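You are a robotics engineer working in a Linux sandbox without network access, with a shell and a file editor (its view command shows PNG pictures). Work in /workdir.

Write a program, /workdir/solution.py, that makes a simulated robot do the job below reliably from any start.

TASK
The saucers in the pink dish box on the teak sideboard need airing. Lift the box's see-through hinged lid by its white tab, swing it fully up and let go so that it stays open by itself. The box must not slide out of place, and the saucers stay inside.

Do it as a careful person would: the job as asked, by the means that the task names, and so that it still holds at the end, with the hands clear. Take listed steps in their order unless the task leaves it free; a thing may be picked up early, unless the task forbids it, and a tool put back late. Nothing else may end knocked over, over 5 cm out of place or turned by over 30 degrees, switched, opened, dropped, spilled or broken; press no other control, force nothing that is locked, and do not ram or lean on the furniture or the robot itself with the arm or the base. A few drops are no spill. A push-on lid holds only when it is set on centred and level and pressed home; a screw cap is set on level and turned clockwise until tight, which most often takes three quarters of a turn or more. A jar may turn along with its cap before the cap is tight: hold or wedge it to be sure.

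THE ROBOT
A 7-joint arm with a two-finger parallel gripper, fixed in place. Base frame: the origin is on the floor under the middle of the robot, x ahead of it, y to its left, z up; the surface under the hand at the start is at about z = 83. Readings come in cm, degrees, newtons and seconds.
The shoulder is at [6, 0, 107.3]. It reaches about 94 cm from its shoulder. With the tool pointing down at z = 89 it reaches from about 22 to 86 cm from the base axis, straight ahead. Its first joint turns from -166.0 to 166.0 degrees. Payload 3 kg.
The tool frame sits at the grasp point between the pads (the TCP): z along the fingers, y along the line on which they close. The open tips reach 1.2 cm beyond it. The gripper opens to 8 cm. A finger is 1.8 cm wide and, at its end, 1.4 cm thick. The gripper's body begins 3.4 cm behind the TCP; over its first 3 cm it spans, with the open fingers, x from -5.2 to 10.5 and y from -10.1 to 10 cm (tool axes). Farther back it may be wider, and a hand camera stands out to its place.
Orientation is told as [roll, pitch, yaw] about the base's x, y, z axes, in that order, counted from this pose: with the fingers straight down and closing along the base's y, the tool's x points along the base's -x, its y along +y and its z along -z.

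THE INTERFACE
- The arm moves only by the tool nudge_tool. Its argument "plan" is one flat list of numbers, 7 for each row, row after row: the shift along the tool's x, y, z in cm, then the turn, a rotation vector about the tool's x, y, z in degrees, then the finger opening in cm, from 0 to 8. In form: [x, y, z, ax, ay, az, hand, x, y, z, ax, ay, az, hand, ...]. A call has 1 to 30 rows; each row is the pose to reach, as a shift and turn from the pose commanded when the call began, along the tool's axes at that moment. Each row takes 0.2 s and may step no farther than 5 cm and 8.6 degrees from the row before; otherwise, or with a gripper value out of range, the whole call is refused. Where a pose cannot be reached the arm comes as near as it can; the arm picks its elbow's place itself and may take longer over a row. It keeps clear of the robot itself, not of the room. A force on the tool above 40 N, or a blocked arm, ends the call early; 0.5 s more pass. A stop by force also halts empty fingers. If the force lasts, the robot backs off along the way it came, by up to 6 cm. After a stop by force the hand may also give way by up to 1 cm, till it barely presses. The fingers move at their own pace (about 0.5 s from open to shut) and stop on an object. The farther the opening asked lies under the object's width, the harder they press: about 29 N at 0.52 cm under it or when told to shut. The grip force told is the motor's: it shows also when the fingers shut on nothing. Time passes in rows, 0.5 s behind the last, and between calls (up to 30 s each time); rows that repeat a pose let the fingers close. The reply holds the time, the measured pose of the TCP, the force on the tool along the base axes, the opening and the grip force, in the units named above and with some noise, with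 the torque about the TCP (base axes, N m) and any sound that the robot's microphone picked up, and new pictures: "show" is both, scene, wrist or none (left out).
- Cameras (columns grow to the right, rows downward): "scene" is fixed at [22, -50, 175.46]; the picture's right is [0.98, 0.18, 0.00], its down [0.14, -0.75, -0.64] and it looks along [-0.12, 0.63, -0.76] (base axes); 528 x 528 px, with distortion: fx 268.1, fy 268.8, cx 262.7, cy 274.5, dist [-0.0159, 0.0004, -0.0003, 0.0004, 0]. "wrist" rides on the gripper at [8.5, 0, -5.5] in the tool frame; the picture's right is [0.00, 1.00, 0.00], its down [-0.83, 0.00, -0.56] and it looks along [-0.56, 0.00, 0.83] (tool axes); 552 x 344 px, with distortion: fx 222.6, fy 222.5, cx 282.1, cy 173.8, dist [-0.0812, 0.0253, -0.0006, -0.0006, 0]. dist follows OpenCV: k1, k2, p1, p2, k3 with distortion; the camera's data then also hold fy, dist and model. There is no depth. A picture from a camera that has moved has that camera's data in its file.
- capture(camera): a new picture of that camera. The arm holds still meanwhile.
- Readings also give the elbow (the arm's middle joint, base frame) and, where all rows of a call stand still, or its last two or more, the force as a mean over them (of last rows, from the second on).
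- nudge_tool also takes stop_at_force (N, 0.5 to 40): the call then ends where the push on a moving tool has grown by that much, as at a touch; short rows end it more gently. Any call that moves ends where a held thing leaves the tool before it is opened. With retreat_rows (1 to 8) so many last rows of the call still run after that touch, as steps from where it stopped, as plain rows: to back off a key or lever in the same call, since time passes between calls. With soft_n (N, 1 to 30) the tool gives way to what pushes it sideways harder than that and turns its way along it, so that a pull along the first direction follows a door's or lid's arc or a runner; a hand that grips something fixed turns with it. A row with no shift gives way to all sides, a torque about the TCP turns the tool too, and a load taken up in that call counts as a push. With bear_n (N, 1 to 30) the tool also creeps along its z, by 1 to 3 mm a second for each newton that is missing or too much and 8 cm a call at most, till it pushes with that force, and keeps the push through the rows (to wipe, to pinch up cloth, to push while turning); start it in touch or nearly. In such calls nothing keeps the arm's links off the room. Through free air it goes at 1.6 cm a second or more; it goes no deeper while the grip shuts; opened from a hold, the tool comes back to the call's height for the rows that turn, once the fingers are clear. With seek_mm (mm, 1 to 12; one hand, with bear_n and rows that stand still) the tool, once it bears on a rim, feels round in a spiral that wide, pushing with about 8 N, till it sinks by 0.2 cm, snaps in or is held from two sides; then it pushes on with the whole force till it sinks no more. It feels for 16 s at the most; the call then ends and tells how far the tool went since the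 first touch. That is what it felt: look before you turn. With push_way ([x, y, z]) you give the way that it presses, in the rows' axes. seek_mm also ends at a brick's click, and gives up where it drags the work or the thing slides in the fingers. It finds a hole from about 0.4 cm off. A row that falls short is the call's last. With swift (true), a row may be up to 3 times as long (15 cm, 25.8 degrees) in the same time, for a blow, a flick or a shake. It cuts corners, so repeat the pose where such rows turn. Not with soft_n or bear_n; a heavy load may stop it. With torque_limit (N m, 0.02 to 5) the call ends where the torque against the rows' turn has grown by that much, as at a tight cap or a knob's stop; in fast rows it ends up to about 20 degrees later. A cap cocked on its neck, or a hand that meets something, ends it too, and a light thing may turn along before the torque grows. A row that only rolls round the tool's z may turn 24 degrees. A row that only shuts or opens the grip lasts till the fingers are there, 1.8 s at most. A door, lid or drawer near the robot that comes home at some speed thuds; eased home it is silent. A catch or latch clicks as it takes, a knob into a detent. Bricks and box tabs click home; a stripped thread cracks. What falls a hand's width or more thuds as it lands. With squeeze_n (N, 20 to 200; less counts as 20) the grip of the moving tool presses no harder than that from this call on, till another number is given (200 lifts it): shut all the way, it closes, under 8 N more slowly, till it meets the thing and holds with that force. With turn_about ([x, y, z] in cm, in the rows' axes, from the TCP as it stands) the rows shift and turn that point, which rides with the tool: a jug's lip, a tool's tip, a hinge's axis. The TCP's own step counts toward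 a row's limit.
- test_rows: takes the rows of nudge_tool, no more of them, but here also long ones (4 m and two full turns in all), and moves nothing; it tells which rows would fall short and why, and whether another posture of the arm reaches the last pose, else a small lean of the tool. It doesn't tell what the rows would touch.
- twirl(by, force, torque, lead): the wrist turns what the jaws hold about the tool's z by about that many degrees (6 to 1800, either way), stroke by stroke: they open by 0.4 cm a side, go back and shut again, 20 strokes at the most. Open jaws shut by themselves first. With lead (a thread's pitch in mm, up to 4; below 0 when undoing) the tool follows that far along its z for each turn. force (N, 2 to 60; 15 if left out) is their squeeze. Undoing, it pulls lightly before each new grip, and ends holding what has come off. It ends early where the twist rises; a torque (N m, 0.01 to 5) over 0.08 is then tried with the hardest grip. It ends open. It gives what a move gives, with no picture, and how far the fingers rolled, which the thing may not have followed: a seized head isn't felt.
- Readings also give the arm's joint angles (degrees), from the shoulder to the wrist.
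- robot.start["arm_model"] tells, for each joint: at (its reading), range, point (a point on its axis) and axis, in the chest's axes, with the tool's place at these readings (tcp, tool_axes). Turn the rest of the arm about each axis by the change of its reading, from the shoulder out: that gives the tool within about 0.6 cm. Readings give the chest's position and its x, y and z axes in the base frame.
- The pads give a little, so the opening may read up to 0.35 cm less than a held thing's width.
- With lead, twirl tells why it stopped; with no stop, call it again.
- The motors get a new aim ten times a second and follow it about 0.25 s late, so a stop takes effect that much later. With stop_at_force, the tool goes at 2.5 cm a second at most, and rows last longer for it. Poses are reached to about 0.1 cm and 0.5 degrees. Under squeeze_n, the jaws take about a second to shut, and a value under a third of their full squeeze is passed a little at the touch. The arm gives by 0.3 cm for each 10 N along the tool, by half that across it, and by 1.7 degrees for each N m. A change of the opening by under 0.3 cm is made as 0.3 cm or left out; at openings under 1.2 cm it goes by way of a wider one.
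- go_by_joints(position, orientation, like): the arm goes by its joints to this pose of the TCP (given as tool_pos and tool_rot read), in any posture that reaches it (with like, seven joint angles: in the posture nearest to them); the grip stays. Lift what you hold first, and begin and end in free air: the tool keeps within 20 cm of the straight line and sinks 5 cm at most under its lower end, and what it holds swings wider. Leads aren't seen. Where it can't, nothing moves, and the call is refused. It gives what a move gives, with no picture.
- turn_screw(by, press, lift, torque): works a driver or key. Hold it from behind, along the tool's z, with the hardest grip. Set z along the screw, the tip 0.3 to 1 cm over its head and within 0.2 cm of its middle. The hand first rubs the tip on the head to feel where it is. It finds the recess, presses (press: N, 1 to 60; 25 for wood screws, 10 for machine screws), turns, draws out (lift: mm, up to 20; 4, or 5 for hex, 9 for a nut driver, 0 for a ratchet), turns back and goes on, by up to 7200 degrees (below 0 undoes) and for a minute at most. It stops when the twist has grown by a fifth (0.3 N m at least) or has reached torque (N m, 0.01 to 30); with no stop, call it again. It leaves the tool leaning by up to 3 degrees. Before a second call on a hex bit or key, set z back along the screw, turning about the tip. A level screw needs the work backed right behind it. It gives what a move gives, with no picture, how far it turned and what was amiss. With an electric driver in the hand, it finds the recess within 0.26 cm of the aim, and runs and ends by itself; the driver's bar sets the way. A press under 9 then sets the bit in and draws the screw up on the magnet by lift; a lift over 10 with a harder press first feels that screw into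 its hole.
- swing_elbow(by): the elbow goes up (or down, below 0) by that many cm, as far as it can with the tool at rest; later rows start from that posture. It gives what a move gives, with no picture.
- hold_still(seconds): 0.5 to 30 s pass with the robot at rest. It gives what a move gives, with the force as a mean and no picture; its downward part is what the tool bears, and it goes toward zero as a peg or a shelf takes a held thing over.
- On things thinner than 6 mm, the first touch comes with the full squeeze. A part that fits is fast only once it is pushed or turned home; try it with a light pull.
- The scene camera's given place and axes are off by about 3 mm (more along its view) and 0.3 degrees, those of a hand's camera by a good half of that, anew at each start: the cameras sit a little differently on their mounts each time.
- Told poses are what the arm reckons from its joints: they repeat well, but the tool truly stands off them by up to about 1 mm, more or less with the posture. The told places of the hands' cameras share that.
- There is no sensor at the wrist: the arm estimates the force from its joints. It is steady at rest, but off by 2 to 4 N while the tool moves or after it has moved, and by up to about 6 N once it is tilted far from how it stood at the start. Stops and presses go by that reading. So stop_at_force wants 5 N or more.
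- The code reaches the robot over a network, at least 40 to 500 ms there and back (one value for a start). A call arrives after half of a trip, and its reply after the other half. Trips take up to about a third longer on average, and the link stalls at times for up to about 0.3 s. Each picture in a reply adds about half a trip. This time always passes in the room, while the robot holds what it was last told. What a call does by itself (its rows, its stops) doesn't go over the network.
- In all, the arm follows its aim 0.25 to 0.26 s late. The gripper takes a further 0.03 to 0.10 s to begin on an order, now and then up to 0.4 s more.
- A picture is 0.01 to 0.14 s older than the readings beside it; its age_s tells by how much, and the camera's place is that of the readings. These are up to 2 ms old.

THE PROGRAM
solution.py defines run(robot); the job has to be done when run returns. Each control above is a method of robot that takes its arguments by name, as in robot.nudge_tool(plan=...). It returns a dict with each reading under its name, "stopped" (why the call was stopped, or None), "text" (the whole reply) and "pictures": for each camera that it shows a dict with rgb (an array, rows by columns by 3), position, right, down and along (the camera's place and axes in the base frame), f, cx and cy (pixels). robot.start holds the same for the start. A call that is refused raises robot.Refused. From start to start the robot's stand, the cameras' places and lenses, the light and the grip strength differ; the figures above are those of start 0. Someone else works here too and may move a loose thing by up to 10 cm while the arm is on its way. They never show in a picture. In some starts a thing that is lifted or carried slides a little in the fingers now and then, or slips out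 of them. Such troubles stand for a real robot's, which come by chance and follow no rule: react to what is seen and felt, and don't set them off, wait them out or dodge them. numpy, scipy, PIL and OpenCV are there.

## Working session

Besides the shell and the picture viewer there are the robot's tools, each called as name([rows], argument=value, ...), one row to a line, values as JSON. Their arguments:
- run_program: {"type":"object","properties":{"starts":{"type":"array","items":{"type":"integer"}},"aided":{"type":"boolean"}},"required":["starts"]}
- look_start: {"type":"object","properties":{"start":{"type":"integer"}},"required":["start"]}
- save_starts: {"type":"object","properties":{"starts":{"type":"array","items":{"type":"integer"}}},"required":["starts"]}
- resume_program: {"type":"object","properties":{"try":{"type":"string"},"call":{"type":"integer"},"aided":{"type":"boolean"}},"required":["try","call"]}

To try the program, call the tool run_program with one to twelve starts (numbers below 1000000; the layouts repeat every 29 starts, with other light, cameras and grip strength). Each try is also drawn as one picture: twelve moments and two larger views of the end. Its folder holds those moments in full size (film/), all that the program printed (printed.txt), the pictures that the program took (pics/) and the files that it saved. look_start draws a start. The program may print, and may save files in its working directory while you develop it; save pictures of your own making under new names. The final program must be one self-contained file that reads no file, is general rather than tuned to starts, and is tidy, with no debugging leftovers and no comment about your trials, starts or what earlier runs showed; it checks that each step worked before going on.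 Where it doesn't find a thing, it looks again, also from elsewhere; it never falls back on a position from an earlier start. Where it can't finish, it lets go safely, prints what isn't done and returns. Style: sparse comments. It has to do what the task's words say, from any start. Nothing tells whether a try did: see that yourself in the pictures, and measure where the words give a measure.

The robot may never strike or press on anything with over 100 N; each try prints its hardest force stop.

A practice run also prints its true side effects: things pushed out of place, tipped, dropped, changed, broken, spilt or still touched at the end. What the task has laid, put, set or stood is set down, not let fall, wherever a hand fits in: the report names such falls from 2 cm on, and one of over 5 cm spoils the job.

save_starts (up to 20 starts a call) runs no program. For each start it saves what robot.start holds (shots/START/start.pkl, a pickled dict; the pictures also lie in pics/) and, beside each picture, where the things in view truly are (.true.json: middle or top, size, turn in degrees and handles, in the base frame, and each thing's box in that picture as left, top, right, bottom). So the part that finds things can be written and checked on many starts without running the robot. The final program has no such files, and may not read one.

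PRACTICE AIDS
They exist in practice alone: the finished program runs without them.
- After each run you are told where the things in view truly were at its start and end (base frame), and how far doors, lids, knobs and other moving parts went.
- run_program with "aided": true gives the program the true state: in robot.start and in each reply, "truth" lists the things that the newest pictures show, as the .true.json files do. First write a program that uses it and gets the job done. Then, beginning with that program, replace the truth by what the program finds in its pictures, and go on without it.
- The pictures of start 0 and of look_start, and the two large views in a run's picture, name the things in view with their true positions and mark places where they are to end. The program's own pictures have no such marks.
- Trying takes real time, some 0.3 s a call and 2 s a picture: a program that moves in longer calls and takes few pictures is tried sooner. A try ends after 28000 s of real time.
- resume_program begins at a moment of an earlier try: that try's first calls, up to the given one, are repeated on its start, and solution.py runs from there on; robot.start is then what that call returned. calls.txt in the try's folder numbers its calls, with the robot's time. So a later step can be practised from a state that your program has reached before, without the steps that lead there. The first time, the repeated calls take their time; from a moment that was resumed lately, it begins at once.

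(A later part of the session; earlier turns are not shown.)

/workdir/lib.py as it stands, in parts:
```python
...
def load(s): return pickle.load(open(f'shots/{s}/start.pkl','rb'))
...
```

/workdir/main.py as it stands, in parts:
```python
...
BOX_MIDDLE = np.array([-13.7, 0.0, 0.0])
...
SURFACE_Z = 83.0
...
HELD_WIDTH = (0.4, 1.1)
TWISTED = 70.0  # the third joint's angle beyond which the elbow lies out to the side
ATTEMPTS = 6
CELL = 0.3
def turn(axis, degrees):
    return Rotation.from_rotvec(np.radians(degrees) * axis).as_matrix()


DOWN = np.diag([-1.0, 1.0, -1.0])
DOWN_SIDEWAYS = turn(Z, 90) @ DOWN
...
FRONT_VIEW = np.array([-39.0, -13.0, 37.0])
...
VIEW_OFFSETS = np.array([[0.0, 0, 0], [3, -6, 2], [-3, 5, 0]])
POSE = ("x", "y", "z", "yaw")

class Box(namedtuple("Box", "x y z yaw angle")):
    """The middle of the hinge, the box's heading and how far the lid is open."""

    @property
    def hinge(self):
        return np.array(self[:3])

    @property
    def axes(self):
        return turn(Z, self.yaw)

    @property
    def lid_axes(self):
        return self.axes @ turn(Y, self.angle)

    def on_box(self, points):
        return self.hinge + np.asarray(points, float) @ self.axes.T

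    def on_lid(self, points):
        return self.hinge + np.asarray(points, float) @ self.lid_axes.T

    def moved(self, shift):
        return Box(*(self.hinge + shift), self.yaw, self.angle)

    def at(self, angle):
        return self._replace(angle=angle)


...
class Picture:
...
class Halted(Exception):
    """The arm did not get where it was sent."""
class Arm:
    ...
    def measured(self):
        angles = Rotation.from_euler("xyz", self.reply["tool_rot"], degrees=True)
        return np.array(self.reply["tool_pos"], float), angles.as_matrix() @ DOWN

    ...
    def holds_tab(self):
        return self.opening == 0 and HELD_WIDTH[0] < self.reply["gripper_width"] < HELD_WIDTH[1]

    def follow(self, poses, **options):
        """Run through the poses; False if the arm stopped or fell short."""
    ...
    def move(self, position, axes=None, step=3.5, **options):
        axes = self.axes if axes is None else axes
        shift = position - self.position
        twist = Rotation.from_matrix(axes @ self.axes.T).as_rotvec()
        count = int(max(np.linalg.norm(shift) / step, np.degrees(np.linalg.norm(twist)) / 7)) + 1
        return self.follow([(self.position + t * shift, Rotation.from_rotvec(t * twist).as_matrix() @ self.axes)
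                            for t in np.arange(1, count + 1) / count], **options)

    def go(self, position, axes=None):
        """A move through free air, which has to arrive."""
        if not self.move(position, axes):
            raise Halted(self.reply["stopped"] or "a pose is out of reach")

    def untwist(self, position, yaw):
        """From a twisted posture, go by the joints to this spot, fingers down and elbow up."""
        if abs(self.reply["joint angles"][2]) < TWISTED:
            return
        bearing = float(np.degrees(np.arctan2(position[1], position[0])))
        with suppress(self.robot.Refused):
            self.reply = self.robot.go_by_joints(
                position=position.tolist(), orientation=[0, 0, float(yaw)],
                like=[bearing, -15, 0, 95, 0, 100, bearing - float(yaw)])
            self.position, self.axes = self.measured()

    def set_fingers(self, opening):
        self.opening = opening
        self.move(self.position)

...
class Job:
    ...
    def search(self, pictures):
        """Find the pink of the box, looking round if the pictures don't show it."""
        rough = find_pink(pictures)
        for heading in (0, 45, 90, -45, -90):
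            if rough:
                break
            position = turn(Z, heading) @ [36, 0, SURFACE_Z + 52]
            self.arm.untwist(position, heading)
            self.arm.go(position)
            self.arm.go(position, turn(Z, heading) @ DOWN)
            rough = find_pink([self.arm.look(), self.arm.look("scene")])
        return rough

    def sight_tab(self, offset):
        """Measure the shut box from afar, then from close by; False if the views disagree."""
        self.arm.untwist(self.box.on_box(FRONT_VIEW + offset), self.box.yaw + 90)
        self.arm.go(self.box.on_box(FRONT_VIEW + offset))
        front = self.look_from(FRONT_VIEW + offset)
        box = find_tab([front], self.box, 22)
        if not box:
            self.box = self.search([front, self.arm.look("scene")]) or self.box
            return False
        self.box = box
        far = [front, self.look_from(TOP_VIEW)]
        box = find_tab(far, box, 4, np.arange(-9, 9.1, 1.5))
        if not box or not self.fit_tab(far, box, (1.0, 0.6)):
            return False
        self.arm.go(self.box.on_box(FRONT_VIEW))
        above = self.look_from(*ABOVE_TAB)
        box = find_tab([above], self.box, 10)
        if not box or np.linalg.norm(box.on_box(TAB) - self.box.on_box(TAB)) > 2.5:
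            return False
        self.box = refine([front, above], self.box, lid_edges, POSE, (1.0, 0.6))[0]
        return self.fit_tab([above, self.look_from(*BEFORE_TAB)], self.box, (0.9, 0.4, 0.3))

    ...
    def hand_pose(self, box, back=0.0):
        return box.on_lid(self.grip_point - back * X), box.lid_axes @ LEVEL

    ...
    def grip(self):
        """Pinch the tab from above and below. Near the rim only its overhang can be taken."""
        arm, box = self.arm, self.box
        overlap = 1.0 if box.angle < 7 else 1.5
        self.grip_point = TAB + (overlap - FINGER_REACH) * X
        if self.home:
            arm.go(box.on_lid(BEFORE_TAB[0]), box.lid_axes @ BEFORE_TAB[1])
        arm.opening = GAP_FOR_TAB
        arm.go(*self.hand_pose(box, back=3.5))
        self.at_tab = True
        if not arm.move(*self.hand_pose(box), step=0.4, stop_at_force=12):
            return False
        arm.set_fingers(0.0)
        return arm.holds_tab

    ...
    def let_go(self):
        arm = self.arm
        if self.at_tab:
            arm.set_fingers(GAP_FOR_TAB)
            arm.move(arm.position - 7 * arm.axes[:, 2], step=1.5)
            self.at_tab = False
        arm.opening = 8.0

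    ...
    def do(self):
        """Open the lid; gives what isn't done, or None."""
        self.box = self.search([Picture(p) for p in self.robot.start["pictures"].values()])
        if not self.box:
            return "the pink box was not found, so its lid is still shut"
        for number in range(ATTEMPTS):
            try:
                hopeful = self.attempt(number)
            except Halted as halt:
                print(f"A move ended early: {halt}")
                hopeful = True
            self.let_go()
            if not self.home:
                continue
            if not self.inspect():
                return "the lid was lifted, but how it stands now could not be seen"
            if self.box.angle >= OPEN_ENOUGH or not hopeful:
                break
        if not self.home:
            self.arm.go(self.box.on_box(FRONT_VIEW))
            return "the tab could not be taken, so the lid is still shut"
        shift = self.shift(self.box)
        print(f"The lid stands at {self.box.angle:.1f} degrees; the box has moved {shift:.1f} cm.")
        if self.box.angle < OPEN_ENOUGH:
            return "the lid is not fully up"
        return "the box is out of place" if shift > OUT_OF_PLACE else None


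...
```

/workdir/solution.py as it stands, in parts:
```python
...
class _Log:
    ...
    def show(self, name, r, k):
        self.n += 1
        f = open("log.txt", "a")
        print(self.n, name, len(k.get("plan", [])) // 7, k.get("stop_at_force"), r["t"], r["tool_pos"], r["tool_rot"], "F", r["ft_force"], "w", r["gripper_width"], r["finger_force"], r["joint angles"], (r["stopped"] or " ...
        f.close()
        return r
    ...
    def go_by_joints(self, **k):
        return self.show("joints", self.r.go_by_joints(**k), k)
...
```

run_program(starts=[887,44,83,143,71,93,1115,773])

```text
start 887: the program ran to its end; ended at 60 s after 27 calls; force stops 0; side effects: none; picture: runs/019_start887/film.png
truly, at the start (base frame, cm): pink dish box lid middle [36.7, 55.0, 105.4], turned to -0.0 degrees (shut 0.0, open 60.0)
truly, at the end (base frame, cm): pink dish box lid middle [47.6, 55.1, 112.7], turned to 60.0 degrees (shut 0.0, open 60.0)
truly, parts that move: pink dish box lid turns from 0 (shut) to 60 (open) degrees: -0 at the start, -0 to 60 on the way, 60 at the end; back blind slat turns from -2 (shut) to 70 (open) degrees: 0 at the start, 0 to 6 on the way, 6 at the end; back blind slat turns from -2 (shut) to 70 (open) degrees: 0 at the start, 0 to 6 on the way, 6 at the end; back blind slat turns from -2 (shut) to 70 (open) degrees: 0 at the start, 0 to 6 on the way, 6 at the end; back blind slat turns from -2 (shut) to 70 (open) degrees: 0 at the start, 0 to 6 on the way, 6 at the end; back blind slat turns from -2 (shut) to 70 (open) degrees: 0 at the start, 0 to 6 on the way, 6 at the end; back blind slat turns from -2 (shut) to 70 (open) degrees: 0 at the start, 0 to 6 on the way, 6 at the end; back blind slat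 turns from -2 (shut) to 70 (open) degrees: 0 at the start, 0 to 6 on the way, 6 at the end
The lid stands at 60.0 degrees; the box has moved 4.4 cm.
Done: the lid stays fully up by itself.

start 44: the program ran to its end; ended at 56 s after 27 calls; force stops 0; side effects: none; picture: runs/019_start44/film.png
truly, at the start (base frame, cm): pink dish box lid middle [36.7, 55.0, 105.4], turned to -0.0 degrees (shut 0.0, open 60.0)
truly, at the end (base frame, cm): pink dish box lid middle [47.7, 55.0, 112.7], turned to 60.0 degrees (shut 0.0, open 60.0)
truly, parts that move: pink dish box lid turns from 0 (shut) to 60 (open) degrees: -0 at the start, -0 to 60 on the way, 60 at the end; back blind slat turns from -2 (shut) to 70 (open) degrees: 0 at the start, 0 to 12.6 on the way, 12.6 at the end; back blind slat turns from -2 (shut) to 70 (open) degrees: 0 at the start, 0 to 12.6 on the way, 12.6 at the end; back blind slat turns from -2 (shut) to 70 (open) degrees: 0 at the start, 0 to 12.6 on the way, 12.6 at the end; back blind slat turns from -2 (shut) to 70 (open) degrees: 0 at the start, 0 to 12.6 on the way, 12.6 at the end; back blind slat turns from -2 (shut) to 70 (open) degrees: 0 at the start, 0 to 12.6 on the way, 12.6 at the end; back blind slat turns from -2 (shut) to 70 (open) degrees: 0 at the start, 0 to 12.6 on the way, 12.6 at the end; back blind slat turns from -2 (shut) to 70 (open) degrees: 0 at the start, 0 to 12.6 on the way, 12.6 at the end
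The lid stands at 60.0 degrees; the box has moved 4.3 cm.
Done: the lid stays fully up by itself.

start 83: the program ran to its end; ended at 53 s after 27 calls; force stops 0; side effects: none; picture: runs/019_start83/film.png
truly, at the start (base frame, cm): pink dish box lid middle [36.7, 55.0, 105.4], turned to -0.0 degrees (shut 0.0, open 60.0)
truly, at the end (base frame, cm): pink dish box lid middle [47.6, 55.0, 112.7], turned to 59.6 degrees (shut 0.0, open 60.0)
truly, parts that move: pink dish box lid turns from 0 (shut) to 60 (open) degrees: -0 at the start, -0 to 59.6 on the way, 59.6 at the end; back blind slat turns from -2 (shut) to 70 (open) degrees: 0 at the start, 0 to 8.2 on the way, 8.2 at the end; back blind slat turns from -2 (shut) to 70 (open) degrees: 0 at the start, 0 to 8.2 on the way, 8.2 at the end; back blind slat turns from -2 (shut) to 70 (open) degrees: 0 at the start, 0 to 8.2 on the way, 8.2 at the end; back blind slat turns from -2 (shut) to 70 (open) degrees: 0 at the start, 0 to 8.2 on the way, 8.2 at the end; back blind slat turns from -2 (shut) to 70 (open) degrees: 0 at the start, 0 to 8.2 on the way, 8.2 at the end; back blind slat turns from -2 (shut) to 70 (open) degrees: 0 at the start, 0 to 8.2 on the way, 8.2 at the end; back blind slat turns from -2 (shut) to 70 (open) degrees: 0 at the start, 0 to 8.2 on the way, 8.2 at the end
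The lid stands at 59.6 degrees; the box has moved 4.2 cm.
Done: the lid stays fully up by itself.

start 143: the program ran to its end; ended at 57 s after 30 calls; force stops 0; side effects: none; picture: runs/019_start143/film.png
truly, at the start (base frame, cm): pink dish box lid middle [36.7, 50.0, 105.4], turned to -0.0 degrees (shut 0.0, open 60.0)
truly, at the end (base frame, cm): pink dish box lid middle [47.6, 50.2, 112.7], turned to 59.7 degrees (shut 0.0, open 60.0)
truly, parts that move: pink dish box lid turns from 0 (shut) to 60 (open) degrees: -0 at the start, -0 to 59.7 on the way, 59.7 at the end; back blind slat turns from -2 (shut) to 70 (open) degrees: 0 at the start, 0 to 8.9 on the way, 8.9 at the end; back blind slat turns from -2 (shut) to 70 (open) degrees: 0 at the start, 0 to 8.9 on the way, 8.9 at the end; back blind slat turns from -2 (shut) to 70 (open) degrees: 0 at the start, 0 to 8.9 on the way, 8.9 at the end; back blind slat turns from -2 (shut) to 70 (open) degrees: 0 at the start, 0 to 8.9 on the way, 8.9 at the end; back blind slat turns from -2 (shut) to 70 (open) degrees: 0 at the start, 0 to 8.9 on the way, 8.9 at the end; back blind slat turns from -2 (shut) to 70 (open) degrees: 0 at the start, 0 to 0 on the way, 0 at the end; back blind slat turns from -2 (shut) to 70 (open) degrees: 0 at the start, 0 to 8.9 on the way, 8.9 at the end
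A move ended early: stopped in row 3: the arm was blocked (forearm on something outside); the commanded pose is now the measured one
The lid stands at 60.0 degrees; the box has moved 4.1 cm.
Done: the lid stays fully up by itself.

start 71: the program ran to its end; ended at 64 s after 27 calls; force stops 0; side effects: none; picture: runs/019_start71/film.png
truly, at the start (base frame, cm): pink dish box lid middle [36.7, 55.0, 105.4], turned to -0.0 degrees (shut 0.0, open 60.0)
truly, at the end (base frame, cm): pink dish box lid middle [47.8, 54.9, 112.7], turned to 59.1 degrees (shut 0.0, open 60.0)
truly, parts that move: pink dish box lid turns from 0 (shut) to 60 (open) degrees: -0 at the start, -0 to 59.2 on the way, 59.1 at the end; back blind slat turns from -2 (shut) to 70 (open) degrees: 0 at the start, 0 to 18.4 on the way, 18.4 at the end; back blind slat turns from -2 (shut) to 70 (open) degrees: 0 at the start, 0 to 18.4 on the way, 18.4 at the end; back blind slat turns from -2 (shut) to 70 (open) degrees: 0 at the start, 0 to 18.4 on the way, 18.4 at the end; back blind slat turns from -2 (shut) to 70 (open) degrees: 0 at the start, 0 to 18.4 on the way, 18.4 at the end; back blind slat turns from -2 (shut) to 70 (open) degrees: 0 at the start, 0 to 18.4 on the way, 18.4 at the end; back blind slat turns from -2 (shut) to 70 (open) degrees: 0 at the start, 0 to 18.4 on the way, 18.4 at the end; back blind slat turns from -2 (shut) to 70 (open) degrees: 0 at the start, 0 to 18.4 on the way, 18.4 at the end
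A move ended early: a pose is out of reach
The lid stands at 59.7 degrees; the box has moved 4.0 cm.
Done: the lid stays fully up by itself.

start 93: the program ran to its end; ended at 56 s after 26 calls; force stops 0; side effects: none; picture: runs/019_start93/film.png
truly, at the start (base frame, cm): pink dish box lid middle [41.7, 50.0, 105.4], turned to -0.0 degrees (shut 0.0, open 60.0)
truly, at the end (base frame, cm): pink dish box lid middle [52.5, 50.0, 112.7], turned to 60.0 degrees (shut 0.0, open 60.0)
truly, parts that move: pink dish box lid turns from 0 (shut) to 60 (open) degrees: -0 at the start, -0 to 60 on the way, 60 at the end; back blind slat turns from -2 (shut) to 70 (open) degrees: 0 at the start, 0 to 3.9 on the way, 3.9 at the end; back blind slat turns from -2 (shut) to 70 (open) degrees: 0 at the start, 0 to 3.9 on the way, 3.9 at the end; back blind slat turns from -2 (shut) to 70 (open) degrees: 0 at the start, 0 to 3.9 on the way, 3.9 at the end; back blind slat turns from -2 (shut) to 70 (open) degrees: 0 at the start, 0 to 3.9 on the way, 3.9 at the end; back blind slat turns from -2 (shut) to 70 (open) degrees: 0 at the start, 0 to 3.9 on the way, 3.9 at the end; back blind slat turns from -2 (shut) to 70 (open) degrees: 0 at the start, 0 to 3.9 on the way, 3.9 at the end; back blind slat turns from -2 (shut) to 70 (open) degrees: 0 at the start, 0 to 3.9 on the way, 3.9 at the end
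The lid stands at 60.0 degrees; the box has moved 4.4 cm.
Done: the lid stays fully up by itself.

start 1115: the program ran to its end; ended at 49 s after 26 calls; force stops 0; side effects: none; picture: runs/019_start1115/film.png
truly, at the start (base frame, cm): pink dish box lid middle [36.7, 55.0, 105.4], turned to -0.0 degrees (shut 0.0, open 60.0)
truly, at the end (base frame, cm): pink dish box lid middle [47.7, 55.0, 112.7], turned to 60.0 degrees (shut 0.0, open 60.0)
truly, parts that move: pink dish box lid turns from 0 (shut) to 60 (open) degrees: -0 at the start, -0 to 60 on the way, 60 at the end; back blind slat turns from -2 (shut) to 70 (open) degrees: 0 at the start, 0 to 9.4 on the way, 9.4 at the end; back blind slat turns from -2 (shut) to 70 (open) degrees: 0 at the start, 0 to 9.4 on the way, 9.4 at the end; back blind slat turns from -2 (shut) to 70 (open) degrees: 0 at the start, 0 to 9.4 on the way, 9.4 at the end; back blind slat turns from -2 (shut) to 70 (open) degrees: 0 at the start, 0 to 9.4 on the way, 9.4 at the end; back blind slat turns from -2 (shut) to 70 (open) degrees: 0 at the start, 0 to 9.4 on the way, 9.4 at the end; back blind slat turns from -2 (shut) to 70 (open) degrees: 0 at the start, 0 to 9.4 on the way, 9.4 at the end; back blind slat turns from -2 (shut) to 70 (open) degrees: 0 at the start, 0 to 9.4 on the way, 9.4 at the end
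The lid stands at 60.0 degrees; the box has moved 4.2 cm.
Done: the lid stays fully up by itself.

start 773: the program ran to its end; ended at 55 s after 26 calls; force stops 0; side effects: none; picture: runs/019_start773/film.png
truly, at the start (base frame, cm): pink dish box lid middle [36.7, 55.0, 105.4], turned to -0.0 degrees (shut 0.0, open 60.0); back blind slat middle [62.0, 21.6, 145.5], turned to 0.0 degrees (shut -2.0, open 70.0); back blind slat middle [62.0, 29.3, 145.5], turned to 0.0 degrees (shut -2.0, open 70.0); back blind slat middle [62.0, 14.0, 145.5], turned to 0.0 degrees (shut -2.0, open 70.0); back blind slat middle [62.0, 36.9, 145.5], turned to 0.0 degrees (shut -2.0, open 70.0); back blind slat middle [62.0, 6.3, 145.5], turned to 0.0 degrees (shut -2.0, open 70.0); back blind slat middle [62.0, 44.6, 145.5], turned to 0.0 degrees (shut -2.0, open 70.0); back blind slat middle [62.0, -1.3, 145.5], turned to 0.0 degrees (shut -2.0, open 70.0); first back window middle [77.9, 22.4, 140.7], turned to 0.0 degrees (shut 0.0, open 60.0); back blind slat middle [62.0, 52.2, 145.5], turned to 0.0 degrees (shut -2.0, open 70.0); back blind slat middle [62.0, -9.0, 145.5], turned to 0.0 degrees (shut -2.0, open 70.0); back blind slat middle [62.0, 59.9, 145.5], turned to 0.0 degrees (shut -2.0, open 70.0)
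truly, at the end (base frame, cm): pink dish box lid middle [47.6, 55.0, 112.7], turned to 59.5 degrees (shut 0.0, open 60.0)
truly, parts that move: pink dish box lid turns from 0 (shut) to 60 (open) degrees: -0 at the start, -0 to 59.5 on the way, 59.5 at the end; back blind slat turns from -2 (shut) to 70 (open) degrees: 0 at the start, 0 to 10.5 on the way, 10.5 at the end; back blind slat turns from -2 (shut) to 70 (open) degrees: 0 at the start, 0 to 10.5 on the way, 10.5 at the end; back blind slat turns from -2 (shut) to 70 (open) degrees: 0 at the start, 0 to 0 on the way, 0 at the end; back blind slat turns from -2 (shut) to 70 (open) degrees: 0 at the start, 0 to 10.5 on the way, 10.5 at the end; back blind slat turns from -2 (shut) to 70 (open) degrees: 0 at the start, 0 to 0 on the way, 0 at the end; back blind slat turns from -2 (shut) to 70 (open) degrees: 0 at the start, 0 to 10.5 on the way, 10.5 at the end; back blind slat turns from -2 (shut) to 70 (open) degrees: 0 at the start, 0 to 0 on the way, 0 at the end
The lid stands at 59.9 degrees; the box has moved 4.3 cm.
Done: the lid stays fully up by itself.
```

```bash
cd /workdir && for s in 143 71; do echo == $s; cut -c1-250 runs/019_start$s/log.txt; done
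```

```text
== 143
1 nudge 7 None 2.3 [10.71, 38.0, 132.8] [0.0, 0.1, -0.1] F [0.4, 1.1, -0.7] w 8.0 0.1 [32.0, 82.4, 152.3, 98.2, -60.9, 148.1, -208.7] 
2 nudge 13 None 3.4 [10.7, 37.84, 133.04] [0.5, 0.5, 7.2] F [-0.2, 0.9, 0.4] w 8.0 0.0 [43.1, 86.9, 160.0, 96.4, -65.6, 157.3, -209.1] stopped in row 3: the arm was blocked (forearm on something outside); 
3 joints 0 None 9.6 [13.74, 32.01, 134.78] [0.2, 0.0, 90.1] F [-1.4, 1.3, 0.0] w 8.0 0.1 [67.5, -34.6, 5.2, 110.1, 3.2, 104.4, -17.6] 
4 nudge 1 None 10.4 [13.7, 31.98, 134.79] [0.2, 0.0, 90.1] F [-1.5, 0.6, 0.6] w 8.0 0.1 [67.5, -34.7, 5.2, 110.1, 3.2, 104.4, -17.6] 
5 nudge 1 None 11.2 [13.7, 31.98, 134.79] [0.2, 0.0, 90.1] F [-1.4, 0.6, 0.6] w 8.0 0.0 [67.5, -34.7, 5.2, 110.1, 3.3, 104.4, -17.6] 
6 nudge 5 None 13.3 [28.22, 37.99, 134.87] [-0.1, 0.2, 89.7] F [0.1, 1.2, 0.0] w 8.0 0.0 [62.5, -16.0, -2.2, 94.6, -0.8, 101.5, -29.5] 
7 nudge 5 None 16.6 [10.91, 37.53, 132.88] [-0.4, 0.0, 89.7] F [-0.9, 0.6, 0.2] w 8.0 0.1 [68.4, -28.4, 9.7, 108.3, 4.3, 99.7, -12.0] 
8 nudge 7 None 18.6 [16.48, 50.41, 113.47] [-10.1, 0.1, 89.2] F [-1.4, 0.8, 0.3] w 8.0 0.0 [66.4, -9.0, 14.3, 119.7, -8.4, 67.8, -5.5] 
9 nudge 8 None 21.1 [12.78, 50.81, 103.03] [-60.5, -0.1, 89.4] F [1.7, 2.3, 1.1] w 8.0 0.1 [71.4, 6.3, 30.2, 126.5, -62.8, 80.6, 43.2] 
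10 nudge 5 None 23.0 [16.97, 50.65, 96.39] [-90.2, -0.1, 89.5] F [0.3, 2.9, 0.4] w 2.59 0.0 [78.9, 26.7, 24.5, 124.4, -85.4, 105.3, 60.8] 
11 nudge 9 12 25.4 [20.53, 50.52, 96.35] [-90.1, 0.0, 89.5] F [-0.4, -0.9, -0.9] w 2.59 0.1 [76.2, 25.5, 22.7, 125.9, -88.4, 102.1, 60.5] 
12 nudge 1 None 26.4 [20.52, 50.52, 96.4] [-90.2, 0.0, 89.5] F [-1.5, 0.2, 2.1] w 0.77 32.2 [76.3, 25.5, 22.7, 125.9, -88.4, 102.1, 60.5] 
13 nudge 11 16 29.2 [20.89, 50.54, 100.53] [-82.0, 0.0, 89.5] F [1.5, 1.5, -2.0] w 0.77 32.1 [72.4, 15.7, 24.7, 128.2, -83.7, 92.9, 53.5] 
14 nudge 28 8 35.4 [24.21, 50.49, 110.23] [-62.1, 0.0, 89.4] F [-1.4, 0.8, -3.0] w 0.77 32.2 [64.7, -2.5, 22.4, 127.4, -66.8, 72.1, 30.7] 
15 nudge 28 8 39.5 [27.2, 50.42, 115.11] [-50.6, 0.0, 89.7] F [-2.1, 0.9, 1.0] w 0.77 31.8 [61.8, -7.2, 18.2, 123.2, -53.9, 65.6, 14.9] stopped in row 18: the force on the tool changed by as much as was ask
16 nudge 12 16 42.5 [28.49, 50.48, 117.96] [-41.7, 0.4, 89.5] F [-5.3, 2.2, -3.7] w 0.77 32.4 [60.9, -7.8, 15.7, 118.2, -42.9, 66.0, 3.9] 
17 nudge 18 16 46.7 [31.83, 50.36, 121.99] [-28.7, 0.3, 89.7] F [-11.2, -2.4, 2.4] w 0.77 31.7 [58.9, -5.9, 11.4, 108.3, -27.7, 69.9, -11.5] 
18 nudge 2 16 47.7 [31.78, 50.36, 121.97] [-29.4, 0.0, 89.7] F [-3.0, 0.0, 6.4] w 0.77 32.0 [59.0, -6.2, 11.5, 108.8, -28.3, 69.4, -10.8] 
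19 nudge 1 None 49.1 [31.82, 50.35, 121.99] [-29.5, 0.0, 89.8] F [-1.4, -0.6, -0.2] w 2.59 0.1 [58.9, -6.3, 11.6, 108.9, -28.4, 69.3, -10.9] 
20 nudge 5 None 50.8 [28.4, 50.42, 127.6] [-29.5, -0.1, 89.0] F [1.1, -0.9, 0.3] w 2.59 0.1 [60.1, -7.2, 14.2, 101.6, -27.2, 78.7, -10.7] 
21 nudge 8 None 53.6 [7.02, 37.79, 132.78] [0.6, -0.1, 89.1] F [-0.3, 1.8, -0.6] w 8.0 0.1 [87.6, -28.0, 0.3, 108.6, 0.8, 99.3, -1.0] 
22 nudge 5 None 55.4 [24.1, 38.51, 134.63] [0.7, 0.0, 89.1] F [-1.9, 2.4, 0.2] w 8.0 0.1 [82.4, -19.2, -13.5, 97.4, -3.8, 101.5, -20.2] 
23 nudge 5 None 57.1 [6.96, 37.78, 132.76] [0.5, -0.1, 89.0] F [1.0, -1.2, 0.2] w 8.0 0.0 [87.2, -28.0, 0.7, 108.7, 0.8, 99.3, -1.0] 
== 71
1 nudge 8 None 1.2 [-8.74, 52.25, 130.86] [0.0, 0.1, 0.0] F [-0.8, 0.4, -0.5] w 8.01 0.0 [67.8, 0.2, 38.0, 83.1, 0.0, 96.7, 105.8] 
2 nudge 8 None 5.3 [13.06, 37.47, 134.92] [0.1, 0.1, 0.1] F [-1.2, 1.0, -0.9] w 8.01 0.1 [-28.4, 42.9, 140.3, 101.6, -27.8, 111.3, 109.3] 
3 nudge 13 None 9.0 [13.09, 37.49, 134.91] [-0.3, -0.2, 90.0] F [-0.6, 0.3, 0.5] w 8.01 0.1 [-4.8, 57.9, 139.1, 99.1, -41.9, 123.2, 34.4] 
4 nudge 5 None 11.9 [28.53, 42.59, 134.86] [0.1, 0.0, 90.0] F [-1.3, 0.4, -1.6] w 8.01 0.0 [-2.4, 57.6, 129.0, 81.5, -55.2, 127.1, 12.9] 
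5 nudge 5 None 15.9 [11.32, 41.99, 133.04] [-0.2, -0.1, 89.9] F [-0.2, 1.2, -0.4] w 8.01 0.1 [1.0, 56.0, 133.2, 97.3, -44.3, 119.6, 34.8] 
6 nudge 7 None 18.4 [16.76, 54.98, 113.61] [-10.0, 0.2, 89.5] F [-1.1, 0.4, -0.8] w 8.01 0.1 [8.7, 60.5, 108.2, 105.0, -65.2, 103.0, 29.8] 
7 nudge 8 None 21.8 [13.07, 55.29, 102.98] [-60.5, 0.0, 89.7] F [-1.1, 0.4, -2.5] w 8.01 0.0 [32.4, 43.0, 81.7, 116.4, -88.4, 111.4, 47.1] 
8 nudge 5 None 24.6 [17.13, 55.1, 96.55] [-90.2, 0.1, 89.7] F [-0.6, 1.7, -2.8] w 2.6 0.1 [51.3, 47.1, 57.0, 116.7, -105.5, 126.0, 54.5] 
9 nudge 9 12 27.3 [20.68, 55.09, 96.48] [-90.0, 0.2, 89.8] F [-0.2, 1.8, -2.5] w 2.6 0.0 [47.2, 45.8, 56.5, 118.2, -108.0, 122.8, 53.5] 
10 nudge 1 None 28.7 [20.66, 55.1, 96.43] [-90.0, 0.1, 89.8] F [-0.5, 2.0, -2.2] w 0.78 43.4 [47.3, 45.9, 56.5, 118.1, -108.0, 122.8, 53.6] 
11 nudge 11 16 32.0 [21.02, 55.07, 100.59] [-82.0, 0.0, 89.9] F [0.1, 1.7, -5.3] w 0.78 43.3 [39.1, 39.1, 64.5, 119.9, -102.1, 114.9, 49.3] 
12 nudge 28 8 38.6 [24.4, 55.07, 110.4] [-62.0, 0.0, 90.0] F [-1.0, 3.4, -4.5] w 0.78 43.1 [12.4, 32.3, 88.1, 117.4, -89.1, 99.8, 33.8] 
13 nudge 28 8 43.1 [27.19, 55.07, 115.15] [-50.8, 0.0, 90.0] F [-4.2, -1.1, 1.4] w 0.78 42.9 [2.9, 35.5, 97.1, 111.8, -83.0, 97.2, 24.2] stopped in row 17: the force on the tool changed by as much as was ask
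14 nudge 12 16 46.4 [28.48, 55.03, 118.04] [-42.2, 0.2, 89.9] F [-7.1, 0.4, -4.7] w 0.78 42.6 [0.5, 37.9, 100.3, 106.2, -77.3, 97.5, 18.2] 
15 nudge 18 16 50.9 [31.88, 54.99, 121.9] [-29.4, 0.3, 89.9] F [-6.7, -2.2, 0.3] w 0.78 42.5 [0.6, 42.2, 101.6, 95.1, -70.3, 99.9, 9.1] 
16 nudge 2 16 52.3 [31.79, 55.0, 121.86] [-29.9, 0.2, 89.9] F [-2.3, 0.7, 2.9] w 0.78 42.5 [0.4, 41.9, 101.6, 95.5, -70.5, 99.7, 9.4] 
17 nudge 1 None 54.0 [31.8, 55.0, 121.86] [-30.0, 0.2, 89.9] F [-0.6, 0.0, -1.6] w 2.57 0.1 [0.4, 41.8, 101.6, 95.5, -70.4, 99.7, 9.4] 
18 nudge 5 None 56.0 [28.43, 55.05, 127.62] [-29.9, 0.2, 89.8] F [0.1, 0.9, -0.8] w 2.57 0.1 [4.8, 37.8, 103.0, 88.2, -67.3, 105.4, 7.6] 
19 nudge 8 None 58.5 [7.16, 42.15, 132.64] [-0.2, 0.1, 89.7] F [0.2, -0.9, -0.4] w 8.01 0.1 [-5.3, 46.9, 132.2, 99.5, -35.7, 112.0, 33.1] 
20 nudge 5 None 61.4 [24.22, 43.02, 134.63] [0.1, 0.3, 89.7] F [-1.0, 0.8, -1.8] w 8.01 0.0 [-8.1, 50.3, 126.2, 86.0, -45.5, 120.0, 14.2] 
21 nudge 5 None 64.0 [7.13, 42.2, 132.64] [0.1, 0.0, 89.6] F [-0.1, 0.6, -0.4] w 8.01 0.1 [-5.0, 47.3, 132.2, 99.6, -35.9, 111.9, 33.5] 
```

View /workdir/runs/019_start143/film.png

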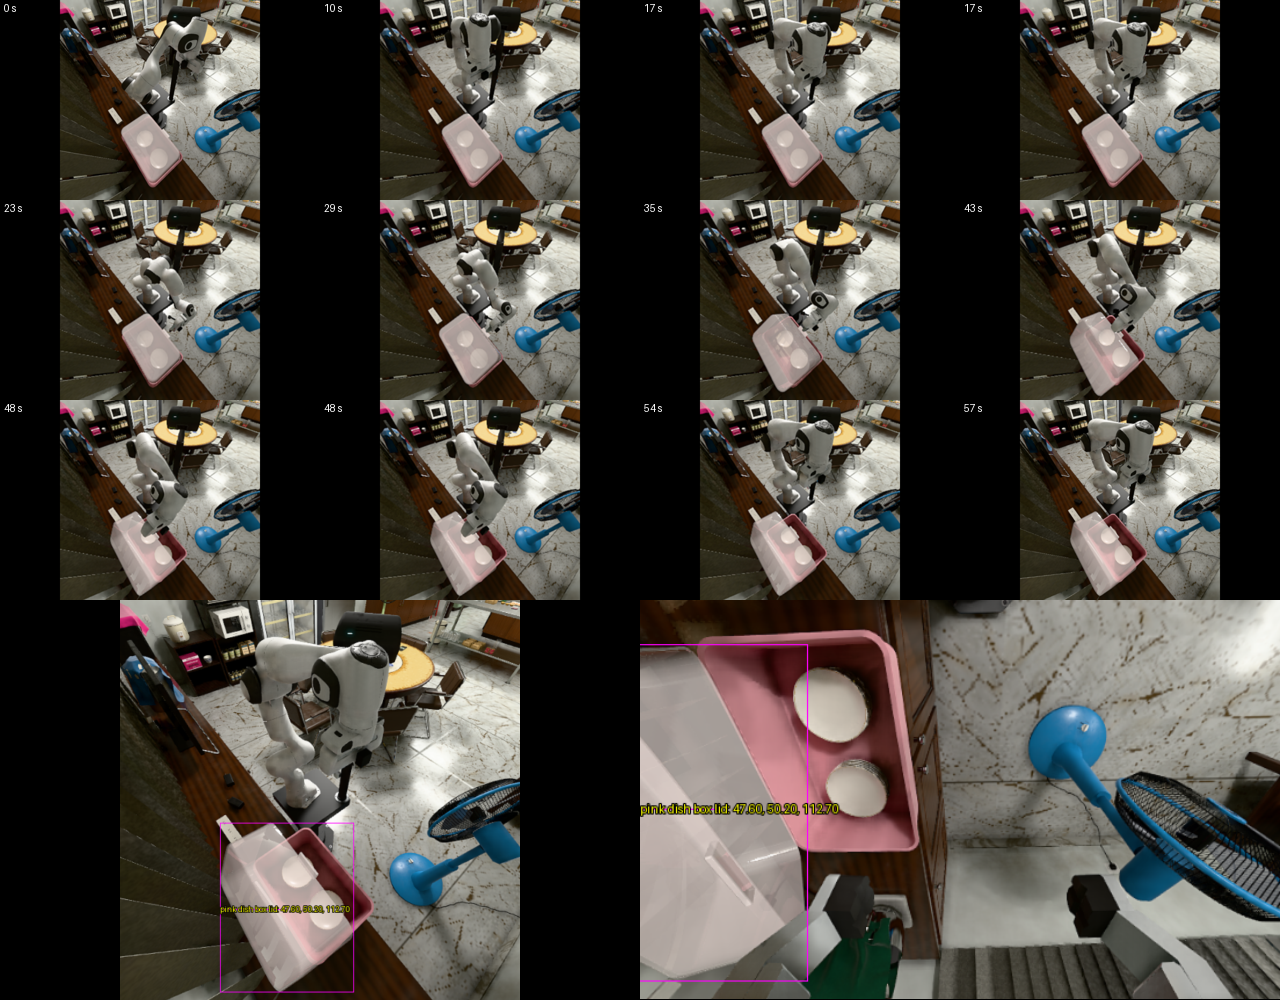

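```bash
cd /workdir && cp main.py solution.py && cat >> solution.py <<'E'


def run(robot):
    job = Job(robot)
    box = job.search([Picture(p) for p in robot.start["pictures"].values()])
    p0 = box.on_box(FRONT_VIEW)
    shift = (p0 - job.arm.position) @ job.arm.axes
    try:
        print("TEST", robot.test_rows(plan=[float(v) for v in shift] + [0, 0, 0, 8])["text"][:330].replace("\n", " | "))
    except Exception as e:
        print("test err", e)
    for off, yaw in [((0, 0, 0), 90), ((3, -6, 2), 90), ((0, 0, 0), 0), ((8, -10, 0), 90), ((8, -10, 5), 90), ((15, -18, 0), 90)]:
        p = p0 + off
        b = np.degrees(np.arctan2(p[1], p[0]))
        like = [float(b), -15, 0, 95, 0, 100, float(b) - yaw]
        try:
            r = robot.go_by_joints(position=[float(v) for v in p], orientation=[0, 0, yaw], like=like)
            print("OK", off, yaw, r["t"], r["tool_pos"], r["joint angles"], r["stopped"])
            break
        except robot.Refused as e:
            print("refused", off, yaw, str(e)[:250])
E
```

```text
(no output)
```

run_program(starts=[143,150,155,158,71,49,42,151,5,10], aided=true)

```text
start 143: the program ran to its end; ended at 6 s after 2 calls; force stops 0; side effects: none; picture: runs/020_start143/film.png
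truly, at the start (base frame, cm): pink dish box lid middle [36.7, 50.0, 105.4], turned to -0.0 degrees (shut 0.0, open 60.0)
truly, at the end (base frame, cm): pink dish box lid middle [36.7, 50.0, 105.4], turned to -0.0 degrees (shut 0.0, open 60.0)
truly, parts that move: pink dish box lid turns from 0 (shut) to 60 (open) degrees: -0 at the start, -0 to -0 on the way, -0 at the end
TEST every row is in reach
OK (0, 0, 0) 90 6.1 [10.69, 37.97, 132.81] [68.8, -27.7, 9.6, 107.9, 4.6, 99.5, -11.8] None

start 150: the program ran to its end; ended at 6 s after 2 calls; force stops 0; side effects: none; picture: runs/020_start150/film.png
truly, at the start (base frame, cm): pink dish box lid middle [36.7, 50.0, 105.4], turned to -0.0 degrees (shut 0.0, open 60.0)
truly, at the end (base frame, cm): pink dish box lid middle [36.7, 50.0, 105.4], turned to -0.0 degrees (shut 0.0, open 60.0)
truly, parts that move: pink dish box lid turns from 0 (shut) to 60 (open) degrees: -0 at the start, -0 to -0 on the way, -0 at the end
TEST every row is in reach
OK (0, 0, 0) 90 6.1 [11.0, 37.53, 132.81] [69.0, -28.2, 9.0, 108.2, 4.4, 99.9, -12.3] None

start 155: the program ran to its end; ended at 6 s after 2 calls; force stops 0; side effects: none; picture: runs/020_start155/film.png
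truly, at the start (base frame, cm): pink dish box lid middle [36.7, 55.0, 105.4], turned to -0.0 degrees (shut 0.0, open 60.0)
truly, at the end (base frame, cm): pink dish box lid middle [36.7, 55.0, 105.4], turned to -0.0 degrees (shut 0.0, open 60.0)
truly, parts that move: pink dish box lid turns from 0 (shut) to 60 (open) degrees: -0 at the start, -0 to -0 on the way, -0 at the end
TEST would fall short: row 1 (row 1: joint 3, 7 at its end (1 is at the shoulder); short by 1.3 cm and 0.0 degrees; another posture of the arm reaches the last pose)
OK (0, 0, 0) 90 6.0 [11.22, 43.55, 132.78] [75.0, -17.8, 6.3, 99.6, 2.2, 98.3, -8.5] None

start 158: the program ran to its end; ended at 6 s after 2 calls; force stops 0; side effects: none; picture: runs/020_start158/film.png
truly, at the start (base frame, cm): pink dish box lid middle [36.7, 55.0, 105.4], turned to -0.0 degrees (shut 0.0, open 60.0)
truly, at the end (base frame, cm): pink dish box lid middle [36.7, 55.0, 105.4], turned to -0.0 degrees (shut 0.0, open 60.0)
truly, parts that move: pink dish box lid turns from 0 (shut) to 60 (open) degrees: -0 at the start, -0 to -0 on the way, -0 at the end
TEST would fall short: row 1 (row 1: joint 3, 7 at its end (1 is at the shoulder); short by 1.2 cm and 0.0 degrees; another posture of the arm reaches the last pose)
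OK (0, 0, 0) 90 5.7 [11.21, 43.51, 132.83] [74.6, -17.8, 6.6, 99.5, 2.2, 98.5, -8.7] None

start 71: the program ran to its end; ended at 4 s after 2 calls; force stops 0; side effects: none; picture: runs/020_start71/film.png
truly, at the start (base frame, cm): pink dish box lid middle [36.7, 55.0, 105.4], turned to -0.0 degrees (shut 0.0, open 60.0)
truly, at the end (base frame, cm): pink dish box lid middle [36.7, 55.0, 105.4], turned to -0.0 degrees (shut 0.0, open 60.0)
truly, parts that move: pink dish box lid turns from 0 (shut) to 60 (open) degrees: -0 at the start, -0 to -0 on the way, -0 at the end
TEST would fall short: row 1 (row 1: the arm would meet the robot's body; short by 21.0 cm and 0.0 degrees; another posture of the arm reaches the last pose)
OK (0, 0, 0) 90 4.3 [10.24, 43.47, 132.76] [76.4, -18.3, 6.2, 100.1, 1.8, 98.0, -7.2] None

start 49: the program ran to its end; ended at 4 s after 3 calls; force stops 0; side effects: none; picture: runs/020_start49/film.png
truly, at the start (base frame, cm): pink dish box lid middle [36.7, 50.0, 105.4], turned to -0.0 degrees (shut 0.0, open 60.0)
truly, at the end (base frame, cm): pink dish box lid middle [36.7, 50.0, 105.4], turned to -0.0 degrees (shut 0.0, open 60.0)
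truly, parts that move: pink dish box lid turns from 0 (shut) to 60 (open) degrees: -0 at the start, -0 to -0 on the way, -0 at the end
TEST would fall short: row 1 (row 1: the arm would meet the robot's body; short by 19.6 cm and 0.0 degrees; another posture of the arm reaches the last pose)
refused (0, 0, 0) 90 it found no way there; nothing moved
OK (3, -6, 2) 90 4.0 [13.17, 32.46, 134.77] [68.7, -34.2, 5.2, 109.9, 3.1, 104.1, -16.5] None

start 42: the program ran to its end; ended at 4 s after 2 calls; force stops 0; side effects: none; picture: runs/020_start42/film.png
truly, at the start (base frame, cm): pink dish box lid middle [36.7, 55.0, 105.4], turned to -0.0 degrees (shut 0.0, open 60.0)
truly, at the end (base frame, cm): pink dish box lid middle [36.7, 55.0, 105.4], turned to -0.0 degrees (shut 0.0, open 60.0)
truly, parts that move: pink dish box lid turns from 0 (shut) to 60 (open) degrees: -0 at the start, -0 to -0 on the way, -0 at the end
TEST every row is in reach
OK (0, 0, 0) 90 3.9 [10.74, 42.96, 132.83] [77.4, -19.0, 4.8, 100.7, 1.7, 98.2, -7.9] None

start 151: the program ran to its end; ended at 4 s after 2 calls; force stops 0; side effects: none; picture: runs/020_start151/film.png
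truly, at the start (base frame, cm): pink dish box lid middle [41.7, 50.0, 105.4], turned to -0.0 degrees (shut 0.0, open 60.0)
truly, at the end (base frame, cm): pink dish box lid middle [41.7, 50.0, 105.4], turned to -0.0 degrees (shut 0.0, open 60.0)
truly, parts that move: pink dish box lid turns from 0 (shut) to 60 (open) degrees: -0 at the start, -0 to -0 on the way, -0 at the end
TEST every row is in reach
OK (0, 0, 0) 90 3.5 [16.21, 39.99, 132.82] [67.8, -22.4, 5.8, 103.8, 2.3, 98.4, -16.7] None

start 5: the program ran to its end; ended at 4 s after 2 calls; force stops 0; side effects: none; picture: runs/020_start5/film.png
truly, at the start (base frame, cm): pink dish box lid middle [36.7, 50.0, 105.4], turned to -0.0 degrees (shut 0.0, open 60.0)
truly, at the end (base frame, cm): pink dish box lid middle [36.7, 50.0, 105.4], turned to -0.0 degrees (shut 0.0, open 60.0)
truly, parts that move: pink dish box lid turns from 0 (shut) to 60 (open) degrees: -0 at the start, -0 to -0 on the way, -0 at the end
TEST every row is in reach
OK (0, 0, 0) 90 3.6 [11.7, 40.02, 132.81] [72.4, -24.0, 6.8, 105.1, 2.8, 98.6, -11.2] None

start 10: the program ran to its end; ended at 4 s after 2 calls; force stops 0; side effects: none; picture: runs/020_start10/film.png
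truly, at the start (base frame, cm): pink dish box lid middle [36.7, 55.0, 105.4], turned to -0.0 degrees (shut 0.0, open 60.0)
truly, at the end (base frame, cm): pink dish box lid middle [36.7, 55.0, 105.4], turned to -0.0 degrees (shut 0.0, open 60.0)
truly, parts that move: pink dish box lid turns from 0 (shut) to 60 (open) degrees: -0 at the start, -0 to -0 on the way, -0 at the end
TEST every row is in reach
OK (0, 0, 0) 90 3.8 [10.65, 41.5, 132.79] [76.0, -21.5, 5.6, 103.1, 2.2, 98.3, -8.5] None
```

```bash
cd /workdir && python3 - <<'E'
s=open('main.py').read()
a=s.index('    def untwist(self'); b=s.index('    def set_fingers(self')
s=s[:a]+'''    def travel(self, position, yaw):
        """Go to about this spot high over the furniture; end fingers down and elbow up."""
        if not self.twisted and self.move(position) and self.move(position, turn(Z, yaw) @ DOWN):
            return
        for offset in np.tile(DETOURS, (4, 1)):
            target = position + offset
            bearing = np.degrees(np.arctan2(target[1], target[0]))
            elbow_up = np.array([bearing, -15, 0, 95, 0, 100, bearing - yaw])
            with suppress(self.robot.Refused):
                self.reply = self.robot.go_by_joints(
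                    position=target.tolist(), orientation=[0, 0, float(yaw)], like=elbow_up.tolist())
                self.position, self.axes = self.measured()
                if not self.reply["stopped"] and not self.twisted:
                    return
        raise Halted("no way was found to a viewpoint")

'''+s[b:]
s=s.replace('''    @property
    def holds_tab(self):''','''    @property
    def twisted(self):
        """Whether the elbow lies out to the side, where straight moves swing it low."""
        return abs(self.reply["joint angles"][2]) > MAX_TWIST

    @property
    def holds_tab(self):''')
s=s.replace('''TWISTED = 70.0  # the third joint's angle beyond which the elbow lies out to the side
''','''MAX_TWIST = 18.0
''')
s=s.replace('''POSE = ("x"''','''DETOURS = np.array([[0.0, 0, 0], [3, -6, 2], [7, -2, 0], [9, -9, 4]])
POSE = ("x"''')
s=s.replace('''        self.arm.untwist(self.box.on_box(FRONT_VIEW + offset), self.box.yaw + 90)
        self.arm.go(self.box.on_box(FRONT_VIEW + offset))
''','')
s=s.replace('''            position = turn(Z, heading) @ [36, 0, SURFACE_Z + 52]
            self.arm.untwist(position, heading)
            self.arm.go(position)
            self.arm.go(position, turn(Z, heading) @ DOWN)
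''','''            self.arm.travel(turn(Z, heading) @ [36, 0, SURFACE_Z + 52], heading)
''')
s=s.replace('''            return "the pink box was not found, so its lid is still shut"
''','''            return "the pink box was not found, so its lid is still shut"
        self.arm.travel(self.box.on_box(FRONT_VIEW), self.box.yaw + 90)
''')
open('main.py','w').write(s)
E
sed -n '/^class Job/,/def fit_tab/p' main.py
cat > fault_wrap.py <<'E'


# ---- test wrapper: injected faults
import os, json
_run = run
class _Fault:
    def __init__(self, robot, mode):
        self.r = robot; self.start = robot.start; self.Refused = robot.Refused; self.n = 0
        self.mode = mode; self.last = robot.start; self.done = False
    def capture(self, **k):
        return self.r.capture(**k)
    def show(self, name, r, k):
        self.n += 1; self.last = r
        with open("log.txt", "a") as f:
            print(self.n, name, len(k.get("plan", [])) // 7, k.get("stop_at_force"), r["t"], r["tool_pos"], r["tool_rot"], "F", r["ft_force"], "w", r["gripper_width"], r["finger_force"], r["joint angles"], (r["stopped"] or "")[:70], file=f)
        return r
    def nudge_tool(self, **k):
        plan = k["plan"]; rows = len(plan) // 7
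        kind, at = self.mode
        ang = self.last["tool_rot"][0] + 90
        holding = plan[6] == 0 and self.last["gripper_width"] < 1.2
        if kind == "slip" and not self.done and holding and rows > 3:
            step = abs(plan[3]) + abs(plan[4]) + abs(plan[5])
            end = ang + step * rows
            if ang <= at <= end:
                n = max(1, int((at - ang) / step))
                r = self.show("part", self.r.nudge_tool(**{**k, "plan": plan[:7 * n]}), k)
                if r["stopped"]:
                    return r
                self.done = True
                self.r.nudge_tool(plan=[0, 0, 0, 0, 0, 0, 2.0])
                self.r.nudge_tool(plan=[0, 0, -1.2, 0, 0, 0, 2.0, 0, 0, -2.2, 0, 0, 0, 2.0])
                r = dict(self.r.nudge_tool(plan=[0, 0, 0, 0, 0, 0, 0.0]))
                r["stopped"] = "injected slip"
                print("injected slip at", at)
                return self.show("slip", r, k)
        if kind == "miss" and not self.done and k.get("stop_at_force") == 12:
            self.done = True
            r = dict(self.r.nudge_tool(**{**k, "plan": plan[:7 * 3]})); r["stopped"] = "injected miss"
            print("injected miss")
            return self.show("miss", r, k)
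        return self.show("nudge", self.r.nudge_tool(**k), k)
    def go_by_joints(self, **k):
        return self.show("joints", self.r.go_by_joints(**k), k)

def _displace(robot, dx, dy, yaw):
    job = Job(robot)
    job.box = job.search([Picture(p) for p in robot.start["pictures"].values()])
    job.arm.travel(job.box.on_box(FRONT_VIEW), 90)
    assert job.sight_tab(np.zeros(3)) and job.grip()
    b = job.box; mid = b.on_box(BOX_MIDDLE) + [dx, dy, 0]
    goal = Box(*(mid - turn(Z, yaw) @ BOX_MIDDLE), yaw, 0.0)
    job.arm.follow([job.hand_pose(Box(*(np.array(b) * (1 - t) + np.array(goal) * t))) for t in np.linspace(0, 1, 30)])
    job.let_go()
    job.arm.go(b.on_box(FRONT_VIEW), DOWN_SIDEWAYS)
    job.arm.go(np.array([25., 38, 136]), DOWN)
    return robot.nudge_tool(plan=[0, 0, 0, 0, 0, 0, 8], show="both")

def run(robot):
    key = int(abs(robot.start["tool_pos"][0] * 100) + 0.5)
    mode = MODES.get(key, ("none", 0))
    print("mode", mode)
    f = _Fault(robot, mode)
    if mode[0] == "move":
        f.start = f.last = _displace(robot, *mode[1])
        print("moved to", [(t["pivot"], t["axis"]) for t in f.start.get("truth", []) if "lid" in t["name"]])
    if mode[0] == "blind":
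        st = dict(robot.start); st["pictures"] = {k: {**p, "rgb": np.repeat(p["rgb"][..., 1:2], 3, 2)} for k, p in st["pictures"].items()}
        f.start = st
    _run(f)
E
cat > mk.py <<'E'
import sys,pickle
modes=eval(sys.argv[1])
M={int(abs(pickle.load(open(f'shots/{s}/start.pkl','rb'))['tool_pos'][0]*100)+0.5):m for s,m in modes.items()}
open('solution.py','w').write(open('main.py').read()+f"\nMODES={M!r}\n"+open('fault_wrap.py').read())
E
python3 mk.py "{3:('slip',4),4:('slip',20),7:('slip',45),8:('slip',55),12:('miss',0),13:('blind',0),143:('blind',0)}"
```

```text
class Job:
    def __init__(self, robot):
        self.robot = robot
        self.arm = Arm(robot)
        self.box = None
        self.home = None  # the box as it stood when its tab was first held
        self.backstop = None  # a point on what the lid's heel has met
        self.at_tab = False
        self.grip_point = None  # the TCP in the lid's axes

    def look_from(self, position, axes=DOWN_SIDEWAYS, box=None):
        box = box or self.box
        self.arm.go(box.on_box(position), box.axes @ axes)
        return self.arm.look()

    def search(self, pictures):
        """Find the pink of the box, looking round if the pictures don't show it."""
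        rough = find_pink(pictures)
        for heading in (0, 45, 90, -45, -90):
            if rough:
                break
            self.arm.travel(turn(Z, heading) @ [36, 0, SURFACE_Z + 52], heading)
            rough = find_pink([self.arm.look(), self.arm.look("scene")])
        return rough

    def sight_tab(self, offset):
        """Measure the shut box from afar, then from close by; False if the views disagree."""
        front = self.look_from(FRONT_VIEW + offset)
        box = find_tab([front], self.box, 22)
        if not box:
            self.box = self.search([front, self.arm.look("scene")]) or self.box
            return False
        self.box = box
        far = [front, self.look_from(TOP_VIEW)]
        box = find_tab(far, box, 4, np.arange(-9, 9.1, 1.5))
        if not box or not self.fit_tab(far, box, (1.0, 0.6)):
            return False
        self.arm.go(self.box.on_box(FRONT_VIEW))
        above = self.look_from(*ABOVE_TAB)
        box = find_tab([above], self.box, 10)
        if not box or np.linalg.norm(box.on_box(TAB) - self.box.on_box(TAB)) > 2.5:
            return False
        self.box = refine([front, above], self.box, lid_edges, POSE, (1.0, 0.6))[0]
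        return self.fit_tab([above, self.look_from(*BEFORE_TAB)], self.box, (0.9, 0.4, 0.3))

    def fit_tab(self, pictures, guess, reaches):
```

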